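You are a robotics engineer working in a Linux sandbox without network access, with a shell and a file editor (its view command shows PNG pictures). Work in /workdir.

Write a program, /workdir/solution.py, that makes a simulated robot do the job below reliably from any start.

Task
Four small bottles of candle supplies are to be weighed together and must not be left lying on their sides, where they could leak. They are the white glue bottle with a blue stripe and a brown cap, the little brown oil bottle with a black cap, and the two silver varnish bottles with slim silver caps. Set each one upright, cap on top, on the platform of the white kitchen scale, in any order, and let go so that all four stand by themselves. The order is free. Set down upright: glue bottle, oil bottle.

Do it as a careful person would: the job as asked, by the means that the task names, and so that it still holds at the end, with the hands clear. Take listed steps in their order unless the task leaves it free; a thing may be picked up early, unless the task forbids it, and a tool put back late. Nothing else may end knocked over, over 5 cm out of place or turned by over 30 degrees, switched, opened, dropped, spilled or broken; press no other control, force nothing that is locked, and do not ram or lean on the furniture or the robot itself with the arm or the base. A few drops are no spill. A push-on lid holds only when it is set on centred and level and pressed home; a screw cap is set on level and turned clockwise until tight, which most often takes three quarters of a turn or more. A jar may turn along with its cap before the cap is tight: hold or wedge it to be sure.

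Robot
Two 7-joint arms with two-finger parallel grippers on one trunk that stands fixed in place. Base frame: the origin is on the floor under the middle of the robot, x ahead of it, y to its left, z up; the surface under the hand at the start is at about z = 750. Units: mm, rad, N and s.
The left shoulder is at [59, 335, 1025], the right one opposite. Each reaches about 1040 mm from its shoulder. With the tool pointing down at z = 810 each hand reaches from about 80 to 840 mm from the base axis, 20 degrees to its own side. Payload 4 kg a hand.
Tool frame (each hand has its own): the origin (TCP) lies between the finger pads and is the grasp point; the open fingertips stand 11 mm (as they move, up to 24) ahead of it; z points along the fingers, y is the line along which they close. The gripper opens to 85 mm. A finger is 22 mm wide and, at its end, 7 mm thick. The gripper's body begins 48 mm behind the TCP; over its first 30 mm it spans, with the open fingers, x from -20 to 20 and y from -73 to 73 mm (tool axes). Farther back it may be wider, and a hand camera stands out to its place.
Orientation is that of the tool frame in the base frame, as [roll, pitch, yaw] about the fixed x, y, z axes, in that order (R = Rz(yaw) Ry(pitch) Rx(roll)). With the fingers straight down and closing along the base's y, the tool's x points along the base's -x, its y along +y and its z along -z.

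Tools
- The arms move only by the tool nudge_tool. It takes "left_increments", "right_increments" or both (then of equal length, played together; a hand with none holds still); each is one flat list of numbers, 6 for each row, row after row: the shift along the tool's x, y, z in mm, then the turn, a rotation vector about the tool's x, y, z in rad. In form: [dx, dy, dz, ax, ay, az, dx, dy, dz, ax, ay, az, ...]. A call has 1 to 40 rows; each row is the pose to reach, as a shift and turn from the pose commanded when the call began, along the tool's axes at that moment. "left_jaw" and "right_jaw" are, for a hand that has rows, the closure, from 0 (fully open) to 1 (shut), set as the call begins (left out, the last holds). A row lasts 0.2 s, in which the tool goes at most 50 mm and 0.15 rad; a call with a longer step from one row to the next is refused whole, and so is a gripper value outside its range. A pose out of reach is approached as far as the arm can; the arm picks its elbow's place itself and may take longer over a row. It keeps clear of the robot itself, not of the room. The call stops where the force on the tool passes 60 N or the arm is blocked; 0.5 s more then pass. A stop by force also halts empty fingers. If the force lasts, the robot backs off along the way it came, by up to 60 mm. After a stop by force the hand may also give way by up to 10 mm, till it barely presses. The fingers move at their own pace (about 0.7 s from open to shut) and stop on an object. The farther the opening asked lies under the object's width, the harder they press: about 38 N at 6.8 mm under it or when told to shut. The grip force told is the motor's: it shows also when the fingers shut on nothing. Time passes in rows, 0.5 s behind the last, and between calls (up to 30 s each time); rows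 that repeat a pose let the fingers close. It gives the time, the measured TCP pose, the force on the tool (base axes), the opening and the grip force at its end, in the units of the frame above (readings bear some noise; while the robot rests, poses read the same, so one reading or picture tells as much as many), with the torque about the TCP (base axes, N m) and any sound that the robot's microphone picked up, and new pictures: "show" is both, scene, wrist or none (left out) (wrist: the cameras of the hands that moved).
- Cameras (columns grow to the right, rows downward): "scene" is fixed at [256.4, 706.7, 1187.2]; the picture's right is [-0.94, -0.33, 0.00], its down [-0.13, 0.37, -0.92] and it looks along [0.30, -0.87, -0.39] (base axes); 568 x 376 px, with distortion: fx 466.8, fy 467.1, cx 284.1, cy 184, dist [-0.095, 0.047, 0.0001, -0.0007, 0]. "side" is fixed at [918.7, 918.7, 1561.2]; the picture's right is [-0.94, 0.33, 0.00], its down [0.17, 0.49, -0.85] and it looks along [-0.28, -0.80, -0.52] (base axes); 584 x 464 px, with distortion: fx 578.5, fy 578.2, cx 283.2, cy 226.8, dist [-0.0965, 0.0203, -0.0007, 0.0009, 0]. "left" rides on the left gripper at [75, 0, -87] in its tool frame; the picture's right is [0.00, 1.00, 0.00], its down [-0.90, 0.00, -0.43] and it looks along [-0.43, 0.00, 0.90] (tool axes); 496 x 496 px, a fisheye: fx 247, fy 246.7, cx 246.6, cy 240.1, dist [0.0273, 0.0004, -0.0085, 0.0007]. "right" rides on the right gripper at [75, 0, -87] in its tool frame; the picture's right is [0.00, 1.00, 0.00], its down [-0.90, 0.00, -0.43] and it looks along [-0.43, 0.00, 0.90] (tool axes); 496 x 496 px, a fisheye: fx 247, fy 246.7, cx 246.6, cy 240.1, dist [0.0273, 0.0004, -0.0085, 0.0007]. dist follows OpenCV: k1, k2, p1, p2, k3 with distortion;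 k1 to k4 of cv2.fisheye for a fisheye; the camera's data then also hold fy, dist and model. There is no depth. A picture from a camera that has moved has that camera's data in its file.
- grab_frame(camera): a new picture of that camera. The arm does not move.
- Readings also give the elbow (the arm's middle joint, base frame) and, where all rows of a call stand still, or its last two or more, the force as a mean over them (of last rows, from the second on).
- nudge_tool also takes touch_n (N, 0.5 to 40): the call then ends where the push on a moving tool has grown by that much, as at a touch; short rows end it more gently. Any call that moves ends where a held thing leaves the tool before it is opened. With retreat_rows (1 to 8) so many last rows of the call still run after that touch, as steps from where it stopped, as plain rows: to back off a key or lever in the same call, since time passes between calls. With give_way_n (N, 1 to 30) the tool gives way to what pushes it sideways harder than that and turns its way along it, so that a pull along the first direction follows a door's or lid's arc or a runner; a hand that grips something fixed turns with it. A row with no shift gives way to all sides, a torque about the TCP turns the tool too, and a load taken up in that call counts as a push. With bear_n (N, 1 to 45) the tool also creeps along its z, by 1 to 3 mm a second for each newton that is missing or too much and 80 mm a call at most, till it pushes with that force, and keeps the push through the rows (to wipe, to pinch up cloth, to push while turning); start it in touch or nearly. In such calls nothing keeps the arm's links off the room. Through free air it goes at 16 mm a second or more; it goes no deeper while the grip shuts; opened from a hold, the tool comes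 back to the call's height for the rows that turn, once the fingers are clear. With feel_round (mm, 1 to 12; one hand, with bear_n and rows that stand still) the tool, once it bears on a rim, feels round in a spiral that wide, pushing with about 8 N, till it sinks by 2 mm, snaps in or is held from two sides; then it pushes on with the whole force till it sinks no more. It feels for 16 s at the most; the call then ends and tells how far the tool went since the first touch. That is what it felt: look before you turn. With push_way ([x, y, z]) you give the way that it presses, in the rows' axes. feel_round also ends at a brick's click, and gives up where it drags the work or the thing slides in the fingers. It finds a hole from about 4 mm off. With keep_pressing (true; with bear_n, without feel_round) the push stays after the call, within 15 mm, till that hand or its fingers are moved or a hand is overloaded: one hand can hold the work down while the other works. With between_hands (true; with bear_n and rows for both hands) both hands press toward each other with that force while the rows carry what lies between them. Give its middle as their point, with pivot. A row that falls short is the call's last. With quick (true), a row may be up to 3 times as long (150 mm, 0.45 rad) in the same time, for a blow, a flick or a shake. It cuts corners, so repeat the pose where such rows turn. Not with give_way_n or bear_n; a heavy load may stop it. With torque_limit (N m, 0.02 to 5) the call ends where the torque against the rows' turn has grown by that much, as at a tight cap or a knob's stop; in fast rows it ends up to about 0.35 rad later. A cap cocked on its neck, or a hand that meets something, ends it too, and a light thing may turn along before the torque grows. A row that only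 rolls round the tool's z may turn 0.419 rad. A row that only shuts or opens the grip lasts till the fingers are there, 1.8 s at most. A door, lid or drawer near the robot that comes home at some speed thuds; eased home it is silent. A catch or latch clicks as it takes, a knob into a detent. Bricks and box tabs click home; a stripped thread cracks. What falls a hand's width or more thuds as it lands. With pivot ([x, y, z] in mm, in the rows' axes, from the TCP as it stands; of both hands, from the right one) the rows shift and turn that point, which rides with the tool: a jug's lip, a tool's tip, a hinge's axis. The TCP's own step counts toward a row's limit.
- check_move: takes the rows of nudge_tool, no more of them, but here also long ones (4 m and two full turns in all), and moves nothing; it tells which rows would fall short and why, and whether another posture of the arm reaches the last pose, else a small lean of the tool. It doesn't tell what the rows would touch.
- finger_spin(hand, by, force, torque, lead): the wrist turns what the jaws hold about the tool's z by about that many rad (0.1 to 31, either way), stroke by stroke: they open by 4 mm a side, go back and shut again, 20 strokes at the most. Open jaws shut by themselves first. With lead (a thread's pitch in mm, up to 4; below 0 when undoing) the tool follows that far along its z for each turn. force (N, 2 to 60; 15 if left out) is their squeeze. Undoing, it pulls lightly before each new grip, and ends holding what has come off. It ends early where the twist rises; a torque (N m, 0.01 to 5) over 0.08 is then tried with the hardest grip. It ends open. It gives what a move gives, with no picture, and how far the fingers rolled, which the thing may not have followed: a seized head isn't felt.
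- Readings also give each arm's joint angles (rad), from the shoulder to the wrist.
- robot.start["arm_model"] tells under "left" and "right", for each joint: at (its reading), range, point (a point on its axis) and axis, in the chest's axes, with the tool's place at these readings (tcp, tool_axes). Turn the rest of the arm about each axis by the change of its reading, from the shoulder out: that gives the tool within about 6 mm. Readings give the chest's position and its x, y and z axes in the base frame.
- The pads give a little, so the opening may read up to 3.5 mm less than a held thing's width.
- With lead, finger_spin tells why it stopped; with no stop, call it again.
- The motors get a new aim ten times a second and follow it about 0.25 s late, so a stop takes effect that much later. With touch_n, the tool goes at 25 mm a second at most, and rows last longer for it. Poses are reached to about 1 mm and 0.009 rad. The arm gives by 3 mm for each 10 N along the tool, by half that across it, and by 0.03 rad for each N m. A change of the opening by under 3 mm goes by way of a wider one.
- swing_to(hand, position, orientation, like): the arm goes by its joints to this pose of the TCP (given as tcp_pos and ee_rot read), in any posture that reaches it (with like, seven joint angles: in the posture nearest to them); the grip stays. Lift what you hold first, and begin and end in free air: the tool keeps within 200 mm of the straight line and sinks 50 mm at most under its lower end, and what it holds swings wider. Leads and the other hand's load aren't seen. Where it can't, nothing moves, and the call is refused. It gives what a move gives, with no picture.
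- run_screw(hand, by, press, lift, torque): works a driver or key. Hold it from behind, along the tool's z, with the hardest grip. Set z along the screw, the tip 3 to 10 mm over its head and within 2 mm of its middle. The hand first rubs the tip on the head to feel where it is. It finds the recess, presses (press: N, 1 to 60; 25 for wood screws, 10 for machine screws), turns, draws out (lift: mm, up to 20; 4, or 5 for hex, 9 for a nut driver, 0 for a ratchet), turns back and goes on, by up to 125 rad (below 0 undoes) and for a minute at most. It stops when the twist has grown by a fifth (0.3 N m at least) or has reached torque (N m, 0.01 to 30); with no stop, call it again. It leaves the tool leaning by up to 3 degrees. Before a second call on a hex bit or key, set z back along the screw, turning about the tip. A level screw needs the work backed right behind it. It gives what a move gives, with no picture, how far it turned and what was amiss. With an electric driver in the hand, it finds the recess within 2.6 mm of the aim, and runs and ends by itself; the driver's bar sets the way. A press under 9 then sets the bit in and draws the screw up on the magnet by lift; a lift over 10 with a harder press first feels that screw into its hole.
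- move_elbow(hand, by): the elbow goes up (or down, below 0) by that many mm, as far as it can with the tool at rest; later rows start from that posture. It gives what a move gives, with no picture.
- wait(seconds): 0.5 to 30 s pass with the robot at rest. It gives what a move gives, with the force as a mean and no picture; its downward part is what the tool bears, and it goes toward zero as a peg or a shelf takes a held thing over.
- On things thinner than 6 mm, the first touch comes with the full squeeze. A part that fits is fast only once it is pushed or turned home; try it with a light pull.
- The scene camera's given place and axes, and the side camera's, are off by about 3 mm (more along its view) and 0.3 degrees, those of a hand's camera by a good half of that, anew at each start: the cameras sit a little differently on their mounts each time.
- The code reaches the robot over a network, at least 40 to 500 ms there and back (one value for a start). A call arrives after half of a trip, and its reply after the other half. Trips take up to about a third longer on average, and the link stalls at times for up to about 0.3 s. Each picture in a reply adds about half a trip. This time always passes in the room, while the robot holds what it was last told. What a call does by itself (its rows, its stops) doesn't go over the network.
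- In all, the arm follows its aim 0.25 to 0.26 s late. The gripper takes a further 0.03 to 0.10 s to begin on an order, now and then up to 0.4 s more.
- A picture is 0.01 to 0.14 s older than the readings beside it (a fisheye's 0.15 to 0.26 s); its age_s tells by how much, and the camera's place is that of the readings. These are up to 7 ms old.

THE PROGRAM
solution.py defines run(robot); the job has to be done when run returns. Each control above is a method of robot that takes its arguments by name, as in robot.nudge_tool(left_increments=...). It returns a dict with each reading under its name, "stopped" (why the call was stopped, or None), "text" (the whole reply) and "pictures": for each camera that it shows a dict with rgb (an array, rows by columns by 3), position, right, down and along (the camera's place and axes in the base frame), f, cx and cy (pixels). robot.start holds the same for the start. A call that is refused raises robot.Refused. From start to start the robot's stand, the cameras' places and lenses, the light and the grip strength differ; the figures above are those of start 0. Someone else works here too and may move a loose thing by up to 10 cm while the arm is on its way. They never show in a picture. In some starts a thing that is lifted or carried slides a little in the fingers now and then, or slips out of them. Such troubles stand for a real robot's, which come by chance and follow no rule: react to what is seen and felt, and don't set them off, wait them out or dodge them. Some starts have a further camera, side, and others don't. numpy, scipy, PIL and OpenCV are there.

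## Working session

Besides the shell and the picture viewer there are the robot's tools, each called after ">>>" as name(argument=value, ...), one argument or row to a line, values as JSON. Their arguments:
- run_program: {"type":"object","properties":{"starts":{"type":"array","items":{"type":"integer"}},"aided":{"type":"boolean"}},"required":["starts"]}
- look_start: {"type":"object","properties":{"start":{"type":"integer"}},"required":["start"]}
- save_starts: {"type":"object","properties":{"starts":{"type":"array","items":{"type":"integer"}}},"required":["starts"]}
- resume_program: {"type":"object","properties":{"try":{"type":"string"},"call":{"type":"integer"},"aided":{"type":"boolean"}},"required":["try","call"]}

Start 0 reads:
time: 0.0
left_tcp_pos: [474.5, 264.5, 1083.5]
left_ee_rot: [3.141, 0.0, -3.141]
left_contact_force: [0.2, 0.0, 0.3]
left_wrist_torque: [0.02, -0.01, 0.04]
left_grip_width: 85.4
left_finger_force: 0.1
left_joint angles: [-0.126, 0.284, -0.384, 1.424, 0.106, 1.454, 2.885]
left_elbow: [173.2, 349.8, 1427.7]
right_tcp_pos: [352.3, -132.4, 1164.7]
right_ee_rot: [-3.141, 0.0, -3.141]
right_contact_force: [0.2, -0.4, 0.4]
right_wrist_torque: [0.01, 0.01, -0.02]
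right_grip_width: 85.3
right_finger_force: 0.1
right_joint angles: [0.565, 0.096, -0.03, 1.379, 0.003, 1.669, 2.548]
right_elbow: [97.3, -312.8, 1445.1]
chest position: [-0.2, 0.1, 1024.8]
chest axes: [[1.0, -0.0002, 0.0], [0.0002, 1.0, 0.0], [0.0, 0.0, 1.0]]
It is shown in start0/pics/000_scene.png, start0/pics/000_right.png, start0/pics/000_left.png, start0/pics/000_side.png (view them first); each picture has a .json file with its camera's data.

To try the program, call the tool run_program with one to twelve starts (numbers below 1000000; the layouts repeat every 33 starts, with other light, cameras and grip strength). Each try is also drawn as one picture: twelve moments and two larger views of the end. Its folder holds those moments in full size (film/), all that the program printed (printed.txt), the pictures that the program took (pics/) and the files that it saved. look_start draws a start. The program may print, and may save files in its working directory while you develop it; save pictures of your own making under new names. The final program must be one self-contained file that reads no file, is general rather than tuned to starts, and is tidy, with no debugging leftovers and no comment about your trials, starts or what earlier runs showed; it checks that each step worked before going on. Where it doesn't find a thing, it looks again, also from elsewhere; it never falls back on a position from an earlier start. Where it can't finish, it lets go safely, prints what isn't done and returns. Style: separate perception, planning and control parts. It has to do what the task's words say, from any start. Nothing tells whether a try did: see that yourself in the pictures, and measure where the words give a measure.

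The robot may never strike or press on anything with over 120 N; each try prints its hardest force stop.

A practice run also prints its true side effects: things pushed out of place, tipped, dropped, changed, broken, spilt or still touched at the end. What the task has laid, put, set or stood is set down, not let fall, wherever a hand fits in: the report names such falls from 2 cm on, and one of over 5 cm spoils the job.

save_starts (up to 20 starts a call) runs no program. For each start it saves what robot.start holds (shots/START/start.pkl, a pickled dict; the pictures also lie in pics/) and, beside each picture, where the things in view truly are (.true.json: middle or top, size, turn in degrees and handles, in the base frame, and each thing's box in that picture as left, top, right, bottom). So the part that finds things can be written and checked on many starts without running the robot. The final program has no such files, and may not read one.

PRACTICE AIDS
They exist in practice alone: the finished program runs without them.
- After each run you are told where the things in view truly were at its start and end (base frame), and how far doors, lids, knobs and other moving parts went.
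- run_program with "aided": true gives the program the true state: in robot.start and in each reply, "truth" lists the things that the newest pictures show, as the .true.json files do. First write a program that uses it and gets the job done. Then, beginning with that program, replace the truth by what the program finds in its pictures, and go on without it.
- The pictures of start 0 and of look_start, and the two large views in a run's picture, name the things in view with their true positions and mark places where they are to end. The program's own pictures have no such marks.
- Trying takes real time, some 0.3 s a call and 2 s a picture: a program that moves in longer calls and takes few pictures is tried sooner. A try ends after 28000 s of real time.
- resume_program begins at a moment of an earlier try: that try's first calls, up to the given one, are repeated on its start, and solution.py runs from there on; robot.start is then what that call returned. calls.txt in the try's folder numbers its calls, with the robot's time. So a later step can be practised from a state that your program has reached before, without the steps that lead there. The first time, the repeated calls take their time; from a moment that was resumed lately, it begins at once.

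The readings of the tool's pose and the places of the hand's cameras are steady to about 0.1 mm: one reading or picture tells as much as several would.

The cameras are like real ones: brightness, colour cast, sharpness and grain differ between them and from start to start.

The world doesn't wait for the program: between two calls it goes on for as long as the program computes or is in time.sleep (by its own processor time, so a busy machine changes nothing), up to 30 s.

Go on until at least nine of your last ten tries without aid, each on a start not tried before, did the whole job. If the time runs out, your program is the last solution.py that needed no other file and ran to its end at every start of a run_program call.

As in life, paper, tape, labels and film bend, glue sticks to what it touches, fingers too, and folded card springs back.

```bash
cd /workdir; ls -laR . | head -50; cat start0/pics/*.json; nproc; free -g; python3 -c "import cv2, scipy, numpy; print(cv2.__version__, scipy.__version__, numpy.__version__)"; pip list 2>/dev/null
```

```text
.:
total 16
drwxr-xr-x  4 agent agent 4096 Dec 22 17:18 .
drwxr-xr-x 22 root  root  4096 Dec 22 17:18 ..
drwxr-xr-x  2 agent agent 4096 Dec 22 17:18 pics
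drwxr-xr-x  3 agent agent 4096 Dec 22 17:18 start0

./pics:
total 8
drwxr-xr-x 2 agent agent 4096 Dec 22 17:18 .
drwxr-xr-x 4 agent agent 4096 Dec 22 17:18 ..

./start0:
total 12
drwxr-xr-x 3 agent agent 4096 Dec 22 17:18 .
drwxr-xr-x 4 agent agent 4096 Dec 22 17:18 ..
drwxr-xr-x 2 agent agent 4096 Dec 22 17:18 pics

./start0/pics:
total 1324
drwxr-xr-x 2 agent agent   4096 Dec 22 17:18 .
drwxr-xr-x 3 agent agent   4096 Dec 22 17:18 ..
-rw-r--r-- 1 agent agent    268 Jan  1  1970 000_left.json
-rw-r--r-- 1 agent agent 328555 Jan  1  1970 000_left.png
-rw-r--r-- 1 agent agent    269 Jan  1  1970 000_right.json
-rw-r--r-- 1 agent agent 327001 Jan  1  1970 000_right.png
-rw-r--r-- 1 agent agent    273 Jan  1  1970 000_scene.json
-rw-r--r-- 1 agent agent 301667 Jan  1  1970 000_scene.png
-rw-r--r-- 1 agent agent    273 Jan  1  1970 000_side.json
-rw-r--r-- 1 agent agent 366522 Jan  1  1970 000_side.png
{"position": [399.8, 264.2, 1170.7], "right": [0.0006, 1.0, -0.0013], "down": [0.903, 0.0001, 0.4296], "along": [0.4296, -0.0015, -0.903], "f": 247.0, "cx": 246.6, "cy": 240.1, "fy": 246.7, "dist": [0.0273, 0.0004, -0.0085, 0.0007], "model": "fisheye", "age_s": 0.178}{"position": [276.4, -132.5, 1251.7], "right": [0.0004, 1.0, -0.0015], "down": [0.903, 0.0003, 0.4295], "along": [0.4295, -0.0015, -0.903], "f": 247.0, "cx": 246.6, "cy": 240.1, "fy": 246.7, "dist": [0.0273, 0.0004, -0.0085, 0.0007], "model": "fisheye", "age_s": 0.199}{"position": [256.4, 706.7, 1187.2], "right": [-0.9441, -0.3296, 0.0], "down": [-0.1288, 0.3691, -0.9204], "along": [0.3034, -0.869, -0.3909], "f": 466.8, "cx": 284.1, "cy": 184.0, "fy": 467.1, "dist": [-0.095, 0.047, 0.0001, -0.0007, 0], "model": "radial", "age_s": 0.044}{"position": [918.7, 918.7, 1561.2], "right": [-0.943, 0.3329, 0.0], "down": [0.1743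, 0.4937, -0.852], "along": [-0.2836, -0.8034, -0.5236], "f": 578.5, "cx": 283.2, "cy": 226.8, "fy": 578.2, "dist": [-0.0965, 0.0203, -0.0007, 0.0009, 0], "model": "radial", "age_s": 0.048}2
               total        used        free      shared  buff/cache   available
Mem:               3           0           3           0           0           3
Swap:              0           0           0
4.12.0 1.16.1 2.3.5
```

View /workdir/start0/pics/000_scene.png

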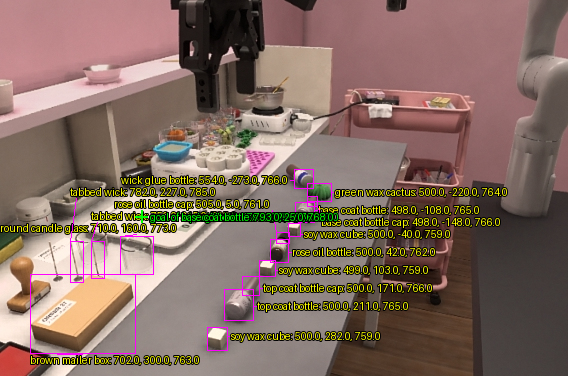

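View /workdir/start0/pics/000_right.png

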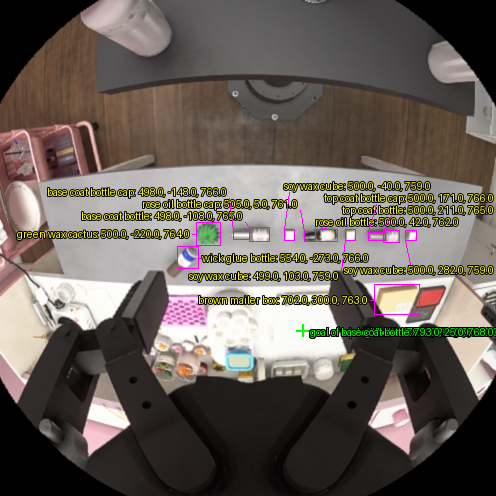

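View /workdir/start0/pics/000_left.png

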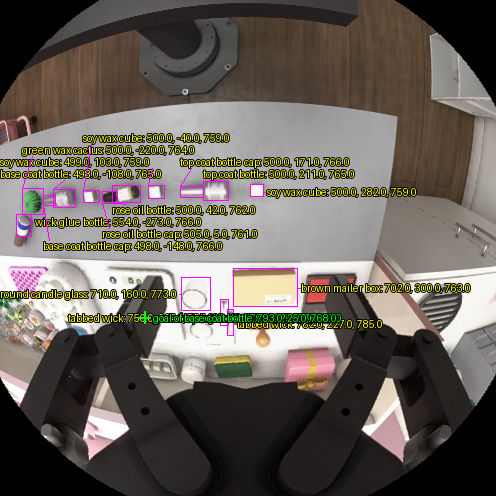

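View /workdir/start0/pics/000_side.png

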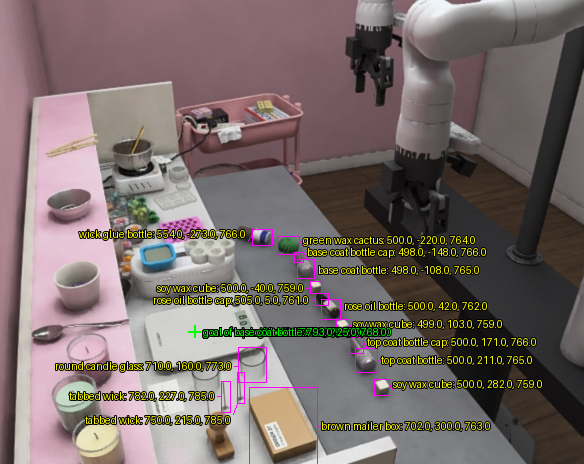

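>>> save_starts(
  starts=[0,1,2,3,4,5,6,7,8,9,10,11,12,13,14,15,16,17,18,19],
)

```text
shots/0: start.pkl, pics/000_scene.true.json, pics/000_right.true.json, pics/000_left.true.json, pics/000_side.true.json
shots/1: start.pkl, pics/000_scene.true.json, pics/000_right.true.json, pics/000_left.true.json, pics/000_side.true.json
shots/2: start.pkl, pics/000_scene.true.json, pics/000_right.true.json, pics/000_left.true.json, pics/000_side.true.json
shots/3: start.pkl, pics/000_scene.true.json, pics/000_right.true.json, pics/000_left.true.json, pics/000_side.true.json
shots/4: start.pkl, pics/000_scene.true.json, pics/000_right.true.json, pics/000_left.true.json, pics/000_side.true.json
shots/5: start.pkl, pics/000_scene.true.json, pics/000_right.true.json, pics/000_left.true.json, pics/000_side.true.json
shots/6: start.pkl, pics/000_scene.true.json, pics/000_right.true.json, pics/000_left.true.json, pics/000_side.true.json
shots/7: start.pkl, pics/000_scene.true.json, pics/000_right.true.json, pics/000_left.true.json, pics/000_side.true.json
shots/8: start.pkl, pics/000_scene.true.json, pics/000_right.true.json, pics/000_left.true.json, pics/000_side.true.json
shots/9: start.pkl, pics/000_scene.true.json, pics/000_right.true.json, pics/000_left.true.json, pics/000_side.true.json
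shots/10: start.pkl, pics/000_scene.true.json, pics/000_right.true.json, pics/000_left.true.json, pics/000_side.true.json
shots/11: start.pkl, pics/000_scene.true.json, pics/000_right.true.json, pics/000_left.true.json, pics/000_side.true.json
shots/12: start.pkl, pics/000_scene.true.json, pics/000_right.true.json, pics/000_left.true.json, pics/000_side.true.json
shots/13: start.pkl, pics/000_scene.true.json, pics/000_right.true.json, pics/000_left.true.json, pics/000_side.true.json
shots/14: start.pkl, pics/000_scene.true.json, pics/000_right.true.json, pics/000_left.true.json, pics/000_side.true.json
shots/15: start.pkl, pics/000_scene.true.json, pics/000_right.true.json, pics/000_left.true.json, pics/000_side.true.json
shots/16: start.pkl, pics/000_scene.true.json, pics/000_right.true.json, pics/000_left.true.json, pics/000_side.true.json
shots/17: start.pkl, pics/000_scene.true.json, pics/000_right.true.json, pics/000_left.true.json, pics/000_side.true.json
shots/18: start.pkl, pics/000_scene.true.json, pics/000_right.true.json, pics/000_left.true.json, pics/000_side.true.json
shots/19: start.pkl, pics/000_scene.true.json, pics/000_right.true.json, pics/000_left.true.json, pics/000_side.true.json
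```

>>> save_starts(
  starts=[20,21,22,23,24,25,26,27,28,29,30,31,32,33,34,35,36,37,38,39],
)

```text
shots/20: start.pkl, pics/000_scene.true.json, pics/000_right.true.json, pics/000_left.true.json, pics/000_side.true.json
shots/21: start.pkl, pics/000_scene.true.json, pics/000_right.true.json, pics/000_left.true.json, pics/000_side.true.json
shots/22: start.pkl, pics/000_scene.true.json, pics/000_right.true.json, pics/000_left.true.json, pics/000_side.true.json
shots/23: start.pkl, pics/000_scene.true.json, pics/000_right.true.json, pics/000_left.true.json, pics/000_side.true.json
shots/24: start.pkl, pics/000_scene.true.json, pics/000_right.true.json, pics/000_left.true.json, pics/000_side.true.json
shots/25: start.pkl, pics/000_scene.true.json, pics/000_right.true.json, pics/000_left.true.json, pics/000_side.true.json
shots/26: start.pkl, pics/000_scene.true.json, pics/000_right.true.json, pics/000_left.true.json, pics/000_side.true.json
shots/27: start.pkl, pics/000_scene.true.json, pics/000_right.true.json, pics/000_left.true.json, pics/000_side.true.json
shots/28: start.pkl, pics/000_scene.true.json, pics/000_right.true.json, pics/000_left.true.json, pics/000_side.true.json
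shots/29: start.pkl, pics/000_scene.true.json, pics/000_right.true.json, pics/000_left.true.json, pics/000_side.true.json
shots/30: start.pkl, pics/000_scene.true.json, pics/000_right.true.json, pics/000_left.true.json, pics/000_side.true.json
shots/31: start.pkl, pics/000_scene.true.json, pics/000_right.true.json, pics/000_left.true.json, pics/000_side.true.json
shots/32: start.pkl, pics/000_scene.true.json, pics/000_right.true.json, pics/000_left.true.json, pics/000_side.true.json
shots/33: start.pkl, pics/000_scene.true.json, pics/000_right.true.json, pics/000_left.true.json, pics/000_side.true.json
shots/34: start.pkl, pics/000_scene.true.json, pics/000_right.true.json, pics/000_left.true.json, pics/000_side.true.json
shots/35: start.pkl, pics/000_scene.true.json, pics/000_right.true.json, pics/000_left.true.json, pics/000_side.true.json
shots/36: start.pkl, pics/000_scene.true.json, pics/000_right.true.json, pics/000_left.true.json, pics/000_side.true.json
shots/37: start.pkl, pics/000_scene.true.json, pics/000_right.true.json, pics/000_left.true.json, pics/000_side.true.json
shots/38: start.pkl, pics/000_scene.true.json, pics/000_right.true.json, pics/000_left.true.json, pics/000_side.true.json
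shots/39: start.pkl, pics/000_scene.true.json, pics/000_right.true.json, pics/000_left.true.json, pics/000_side.true.json
```

```bash
cd /workdir; ls -R shots/0; cat shots/0/pics/000_side.true.json; echo; python3 -c "
import pickle
s=pickle.load(open('shots/0/start.pkl','rb'))
for k,v in s.items():
    if k=='pictures':
        for c,p in v.items():
            print(c,{a:(b if a!='rgb' else b.shape) for a,b in p.items()})
    else: print(k,repr(v))
"
```

```text
shots/0:
pics
start.pkl

shots/0/pics:
000_left.json
000_left.png
000_left.true.json
000_right.json
000_right.png
000_right.true.json
000_scene.json
000_scene.png
000_scene.true.json
000_side.json
000_side.png
000_side.true.json
{"time_s": 0.0, "things": [{"name": "wick glue bottle", "centre": [554.0, -273.0, 766.0], "size": [33.0, 33.0, 43.0], "yaw": -135.0, "tilt": 90, "foot_top_z": [743.0, 790.0], "box": [252, 229, 272, 245]}, {"name": "kitchen scale pan", "top": [793.0, 25.0, 768.0], "size": [146.0, 140.0], "yaw": -90.0}, {"name": "rose oil bottle", "centre": [500.0, 42.0, 762.0], "size": [24.0, 24.0, 50.0], "yaw": 11.0, "tilt": 92, "foot_top_z": [745.0, 778.0], "box": [321, 299, 340, 319]}, {"name": "top coat bottle", "centre": [500.0, 211.0, 765.0], "size": [31.0, 31.0, 41.0], "yaw": -90.0, "tilt": 88, "foot_top_z": [749.0, 781.0], "box": [355, 348, 377, 372]}, {"name": "base coat bottle", "centre": [498.0, -108.0, 765.0], "size": [31.0, 31.0, 41.0], "yaw": -14.0, "tilt": 88, "foot_top_z": [747.0, 783.0], "box": [297, 259, 314, 278]}, {"name": "soy wax cube", "centre": [500.0, 282.0, 759.0], "size": [20.0, 20.0, 18.0], "yaw": -90.0, "tilt": 0, "foot_top_z": [750.0, 768.0], "box": [374, 379, 389, 395]}, {"name": "top coat bottle cap", "centre": [500.0, 171.0, 766.0], "size": [18.0, 18.0, 38.0], "yaw": -90.0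, "tilt": 88, "foot_top_z": [757.0, 776.0], "box": [349, 337, 363, 353]}, {"name": "soy wax cube", "centre": [499.0, 103.0, 759.0], "size": [20.0, 20.0, 18.0], "yaw": -86.0, "tilt": 0, "foot_top_z": [750.0, 768.0], "box": [336, 319, 349, 333]}, {"name": "brown mailer box", "centre": [702.0, 300.0, 763.0], "size": [125.0, 76.0, 26.0], "yaw": -88.0, "tilt": 0, "foot_top_z": [750.0, 776.0], "box": [249, 387, 317, 464]}, {"name": "round candle glass", "centre": [710.0, 160.0, 773.0], "size": [52.0, 52.0, 45.0], "yaw": -90.0, "tilt": 0, "foot_top_z": [750.0, 795.0], "box": [238, 347, 266, 382]}, {"name": "tabbed wick", "centre": [750.0, 215.0, 785.0], "size": [15.0, 15.0, 70.0], "yaw": -90.0, "tilt": 0, "foot_top_z": [750.0, 820.0], "box": [237, 372, 244, 403]}, {"name": "rose oil bottle cap", "centre": [505.0, 5.0, 761.0], "size": [21.0, 21.0, 23.0], "yaw": 11.0, "tilt": 92, "foot_top_z": [747.0, 775.0], "box": [315, 293, 328, 305]}, {"name": "base coat bottle cap", "centre": [498.0, -148.0, 766.0], "size": [18.0, 18.0, 38.0], "yaw": -14.0, "tilt": 88, "foot_top_z": [756.0, 777.0], "box": [294, 252, 303, 262]}, {"name": "tabbed wick", "centre": [782.0, 227.0, 785.0], "size": [15.0, 15.0, 70.0], "yaw": -90.0, "tilt": 0, "foot_top_z": [750.0, 820.0], "box": [221, 381, 230, 412]}, {"name": "green wax cactus", "centre": [500.0, -220.0, 764.0], "size": [52.0, 52.0, 28.0], "yaw": -90.0, "tilt": 0, "foot_top_z": [750.0, 778.0], "box": [277, 236, 299, 254]}, {"name": "soy wax cube", "centre": [500.0, -40.0, 759.0], "size": [20.0, 20.0, 18.0], "yaw": -90.0, "tilt": 0, "foot_top_z": [750.0, 768.0], "box": [310, 281, 321, 293]}]}
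stopped None
text 'time: 0.0\nleft_tcp_pos: [474.5, 264.5, 1083.5]\nleft_ee_rot: [3.141, 0.0, -3.141]\nleft_contact_force: [0.2, 0.0, 0.3]\nleft_wrist_torque: [0.02, -0.01, 0.04]\nleft_grip_width: 85.4\nleft_finger_force: 0.1\nleft_joint angles: [-0.126, 0.284, -0.384, 1.424, 0.106, 1.454, 2.885]\nleft_elbow: [173.2, 349.8, 1427.7]\nright_tcp_pos: [352.3, -132.4, 1164.7]\nright_ee_rot: [-3.141, 0.0, -3.141]\nright_contact_force: [0.2, -0.4, 0.4]\nright_wrist_torque: [0.01, 0.01, -0.02]\nright_grip_width: 85.3\nright_finger_force: 0.1\nright_joint angles: [0.565, 0.096, -0.03, 1.379, 0.003, 1.669, 2.548]\nright_elbow: [97.3, -312.8, 1445.1]\nchest position: [-0.2, 0.1, 1024.8]\nchest axes: [[1.0, -0.0002, 0.0], [0.0002, 1.0, 0.0], [0.0, 0.0, 1.0]]'
time 0.0
left_tcp_pos [474.5, 264.5, 1083.5]
left_ee_rot [3.141, 0.0, -3.141]
left_contact_force [0.2, 0.0, 0.3]
left_wrist_torque [0.02, -0.01, 0.04]
left_grip_width 85.4
left_finger_force 0.1
left_joint angles [-0.126, 0.284, -0.384, 1.424, 0.106, 1.454, 2.885]
left_elbow [173.2, 349.8, 1427.7]
right_tcp_pos [352.3, -132.4, 1164.7]
right_ee_rot [-3.141, 0.0, -3.141]
right_contact_force [0.2, -0.4, 0.4]
right_wrist_torque [0.01, 0.01, -0.02]
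right_grip_width 85.3
right_finger_force 0.1
right_joint angles [0.565, 0.096, -0.03, 1.379, 0.003, 1.669, 2.548]
right_elbow [97.3, -312.8, 1445.1]
chest position [-0.2, 0.1, 1024.8]
chest axes [[1.0, -0.0002, 0.0], [0.0002, 1.0, 0.0], [0.0, 0.0, 1.0]]
scene {'position': array([ 256.4,  706.7, 1187.2]), 'right': array([-0.9441, -0.3296,  0.    ]), 'down': array([-0.1288,  0.3691, -0.9204]), 'along': array([ 0.3034, -0.869 , -0.3909]), 'f': 466.8, 'cx': 284.1, 'cy': 184.0, 'fy': 467.1, 'dist': array([-0.095 ,  0.047 ,  0.0001, -0.0007,  0.    ]), 'model': 'radial', 'age_s': 0.044, 'rgb': (376, 568, 3)}
right {'position': array([ 276.4, -132.5, 1251.7]), 'right': array([ 4.0e-04,  1.0e+00, -1.5e-03]), 'down': array([9.030e-01, 3.000e-04, 4.295e-01]), 'along': array([ 0.4295, -0.0015, -0.903 ]), 'f': 247.0, 'cx': 246.6, 'cy': 240.1, 'fy': 246.7, 'dist': array([ 0.0273,  0.0004, -0.0085,  0.0007]), 'model': 'fisheye', 'age_s': 0.199, 'rgb': (496, 496, 3)}
left {'position': array([ 399.8,  264.2, 1170.7]), 'right': array([ 6.0e-04,  1.0e+00, -1.3e-03]), 'down': array([9.030e-01, 1.000e-04, 4.296e-01]), 'along': array([ 0.4296, -0.0015, -0.903 ]), 'f': 247.0, 'cx': 246.6, 'cy': 240.1, 'fy': 246.7, 'dist': array([ 0.0273,  0.0004, -0.0085,  0.0007]), 'model': 'fisheye', 'age_s': 0.178, 'rgb': (496, 496, 3)}
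side {'position': array([ 918.7,  918.7, 1561.2]), 'right': array([-0.943 ,  0.3329,  0.    ]), 'down': array([ 0.1743,  0.4937, -0.852 ]), 'along': array([-0.2836, -0.8034, -0.5236]), 'f': 578.5, 'cx': 283.2, 'cy': 226.8, 'fy': 578.2, 'dist': array([-0.0965,  0.0203, -0.0007,  0.0009,  0.    ]), 'model': 'radial', 'age_s': 0.048, 'rgb': (464, 584, 3)}
arm_model {'left': {'at': [-0.12619, 0.28484, -0.38467, 1.42401, 0.10647, 1.45316, 2.88485], 'range': [[-3.05433, 3.05433], [-2.19911, 2.19911], [-3.05433, 3.05433], [0.03491, 2.53073], [-3.05433, 3.05433], [-2.04204, 2.04204], [-3.05433, 3.05433]], 'point': [[60.0, 330.0, -128.4], [59.3, 335.3, 0.0], [117.2, 349.1, 201.9], [174.3, 350.4, 404.5], [372.9, 291.7, 380.7], [474.6, 264.8, 368.3], [474.6, 264.6, 200.8]], 'axis': [[0.0, 0.0, -1.0], [-0.1259, 0.992, 0.0], [0.2788, 0.0354, 0.9597], [0.2405, 0.9649, -0.1054], [0.9605, -0.2523, -0.1174], [0.254, 0.9672, 0.0001], [0.0, 0.0001, -1.0]], 'slides': [False, False, False, False, False, False, False], 'tcp': [474.6, 264.6, 58.8], 'tool_axes': [[-1.0, 0.0002, 0.0], [0.0002, 1.0, 0.0001], [0.0, 0.0001, -1.0]]}, 'right': {'at': [0.56531, 0.09547, -0.02915, 1.37846, 0.00279, 1.66766, 2.54731], 'range': [[-3.05433, 3.05433], [-2.19911, 2.19911], [-3.05433, 3.05433], [0.03491, 2.53073], [-3.05433, 3.05433], [-2.04204, 2.04204], [-3.05433, 3.05433]], 'point': [[60.0, -330.0, -128.4], [62.9, -334.5, 0.0], [83.2, -329.2, 209.4], [96.6, -313.1, 418.9], [265.0, -191.7, 439.0], [352.2, -132.6, 449.3], [352.1, -132.4, 281.8]], 'axis': [[0.0, 0.0, 1.0], [-0.5357, 0.8444, 0.0], [-0.0806, -0.0511, -0.9954], [-0.56, 0.8285, 0.0028], [-0.8248, -0.5572, -0.0967], [-0.5598, 0.8286, 0.0], [0.0001, 0.0, 1.0]], 'slides': [False, False, False, False, False, False, False], 'tcp': [352.1, -132.4, 139.8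], 'tool_axes': [[-1.0, 0.0001, 0.0001], [0.0001, 1.0, 0.0], [-0.0001, 0.0, -1.0]]}}
```

```bash
cd /workdir; cat > summ.py <<'EOF'
import json,glob,pickle,sys
def truth(s):
    T={}
    for f in glob.glob(f'shots/{s}/pics/*.true.json'):
        for t in json.load(open(f))['things']:
            key=(t['name'],tuple(t.get('centre',t.get('top'))))
            T[key]=t
    return list(T.values())
if __name__=='__main__':
  for s in range(int(sys.argv[1]),int(sys.argv[2])):
    st=pickle.load(open(f'shots/{s}/start.pkl','rb'))
    print('==',s,list(st['pictures']),st['left_tcp_pos'],st['right_tcp_pos'],st['chest position'], st['left_ee_rot'])
    for t in sorted(truth(s),key=lambda t:t['name']):
        if ('bottle' in t['name']) or 'scale' in t['name'] or len(sys.argv)>3:
            print('   ',t['name'],t.get('centre',t.get('top')),t['size'],t['yaw'],t.get('tilt'))
EOF
python3 summ.py 0 5 all
```

```text
== 0 ['scene', 'right', 'left', 'side'] [474.5, 264.5, 1083.5] [352.3, -132.4, 1164.7] [-0.2, 0.1, 1024.8] [3.141, 0.0, -3.141]
    base coat bottle [498.0, -108.0, 765.0] [31.0, 31.0, 41.0] -14.0 88
    base coat bottle cap [498.0, -148.0, 766.0] [18.0, 18.0, 38.0] -14.0 88
    brown mailer box [702.0, 300.0, 763.0] [125.0, 76.0, 26.0] -88.0 0
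    green wax cactus [500.0, -220.0, 764.0] [52.0, 52.0, 28.0] -90.0 0
    kitchen scale pan [793.0, 25.0, 768.0] [146.0, 140.0] -90.0 None
    rose oil bottle [500.0, 42.0, 762.0] [24.0, 24.0, 50.0] 11.0 92
    rose oil bottle cap [505.0, 5.0, 761.0] [21.0, 21.0, 23.0] 11.0 92
    round candle glass [710.0, 160.0, 773.0] [52.0, 52.0, 45.0] -90.0 0
    soy wax cube [500.0, 282.0, 759.0] [20.0, 20.0, 18.0] -90.0 0
    soy wax cube [499.0, 103.0, 759.0] [20.0, 20.0, 18.0] -86.0 0
    soy wax cube [500.0, -40.0, 759.0] [20.0, 20.0, 18.0] -90.0 0
    tabbed wick [750.0, 215.0, 785.0] [15.0, 15.0, 70.0] -90.0 0
    tabbed wick [782.0, 227.0, 785.0] [15.0, 15.0, 70.0] -90.0 0
    top coat bottle [500.0, 211.0, 765.0] [31.0, 31.0, 41.0] -90.0 88
    top coat bottle cap [500.0, 171.0, 766.0] [18.0, 18.0, 38.0] -90.0 88
    wick glue bottle [554.0, -273.0, 766.0] [33.0, 33.0, 43.0] -135.0 90
== 1 ['scene', 'right', 'left', 'side'] [431.1, 160.0, 1116.0] [432.1, -156.8, 1130.1] [-0.0, -0.0, 1024.7] [-3.142, 0.0, 3.141]
    base coat bottle [548.0, -158.0, 765.0] [31.0, 31.0, 41.0] -14.0 88
    base coat bottle cap [548.0, -198.0, 766.0] [18.0, 18.0, 38.0] -14.0 88
    green wax cactus [550.0, -270.0, 764.0] [52.0, 52.0, 28.0] -90.0 0
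    kitchen scale pan [843.0, -25.0, 768.0] [146.0, 140.0] -90.0 None
    rose oil bottle [550.0, -9.0, 762.0] [24.0, 24.0, 50.0] 11.0 92
    rose oil bottle cap [555.0, -45.0, 761.0] [21.0, 21.0, 23.0] 11.0 92
    seven-cup succulent mould [761.0, -213.0, 836.0] [116.0, 106.0, 24.0] -80.0 0
    soy wax cube [550.0, 232.0, 759.0] [20.0, 20.0, 18.0] -90.0 0
    soy wax cube [549.0, 53.0, 759.0] [20.0, 20.0, 18.0] -86.0 0
    soy wax cube [550.0, -90.0, 759.0] [20.0, 20.0, 18.0] -90.0 0
    top coat bottle [550.0, 161.0, 765.0] [31.0, 31.0, 41.0] -90.0 88
    top coat bottle cap [550.0, 121.0, 766.0] [18.0, 18.0, 38.0] -90.0 88
    wick glue bottle [604.0, -323.0, 766.0] [33.0, 33.0, 43.0] -135.0 90
== 2 ['scene', 'right', 'left', 'side'] [414.6, 198.7, 1115.7] [426.1, -173.1, 1121.4] [-0.1, 0.2, 1024.6] [3.141, 0.0, 3.141]
    base coat bottle [548.0, -108.0, 765.0] [31.0, 31.0, 41.0] -14.0 88
    base coat bottle cap [548.0, -148.0, 766.0] [18.0, 18.0, 38.0] -14.0 88
    green wax cactus [550.0, -220.0, 764.0] [52.0, 52.0, 28.0] -90.0 0
    kitchen scale pan [843.0, 25.0, 768.0] [146.0, 140.0] -90.0 None
    rose oil bottle [550.0, 41.0, 762.0] [24.0, 24.0, 50.0] 11.0 92
    rose oil bottle cap [555.0, 5.0, 761.0] [21.0, 21.0, 23.0] 11.0 92
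    seven-cup succulent mould [761.0, -163.0, 836.0] [116.0, 106.0, 24.0] -80.0 0
    soy wax cube [550.0, 282.0, 759.0] [20.0, 20.0, 18.0] -90.0 0
    soy wax cube [549.0, 103.0, 759.0] [20.0, 20.0, 18.0] -86.0 0
    soy wax cube [550.0, -40.0, 759.0] [20.0, 20.0, 18.0] -90.0 0
    top coat bottle [550.0, 211.0, 765.0] [31.0, 31.0, 41.0] -90.0 88
    top coat bottle cap [550.0, 171.0, 766.0] [18.0, 18.0, 38.0] -90.0 88
    wick glue bottle [604.0, -273.0, 766.0] [33.0, 33.0, 43.0] -135.0 90
    wick glue bottle cap [634.0, -303.0, 766.0] [30.0, 30.0, 42.0] -135.0 90
== 3 ['scene', 'right', 'left', 'side'] [419.6, 188.6, 1103.1] [439.5, -135.1, 1057.4] [0.1, -0.1, 1024.7] [-3.14, 0.002, -3.142]
    base coat bottle [498.0, -108.0, 765.0] [31.0, 31.0, 41.0] -14.0 88
    base coat bottle cap [498.0, -148.0, 766.0] [18.0, 18.0, 38.0] -14.0 88
    green wax cactus [500.0, -220.0, 764.0] [52.0, 52.0, 28.0] -90.0 0
    kitchen scale pan [793.0, 25.0, 768.0] [146.0, 140.0] -90.0 NoneTraceback (most recent call last):
  File "/workdir/summ.py", line 15, in <module>
    print('   ',t['name'],t.get('centre',t.get('top')),t['size'],t['yaw'],t.get('tilt'))
                                                       ~^^^^^^^^
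KeyError: 'size'
```

```bash
cd /workdir; python3 -c "
from PIL import Image
for k,cam in enumerate(['side','scene','left','right']):
    ims=[]
    import os
    W=Image.new('RGB',(4*500,3*440))
    for s in range(12):
        f=f'shots/{s}/pics/000_{cam}.png'
        if os.path.exists(f):
            im=Image.open(f); im.thumbnail((500,440)); W.paste(im,((s%4)*500,(s//4)*440))
    W.save(f'/tmp/m_{cam}.png')
"
```

```text
(no output)
```

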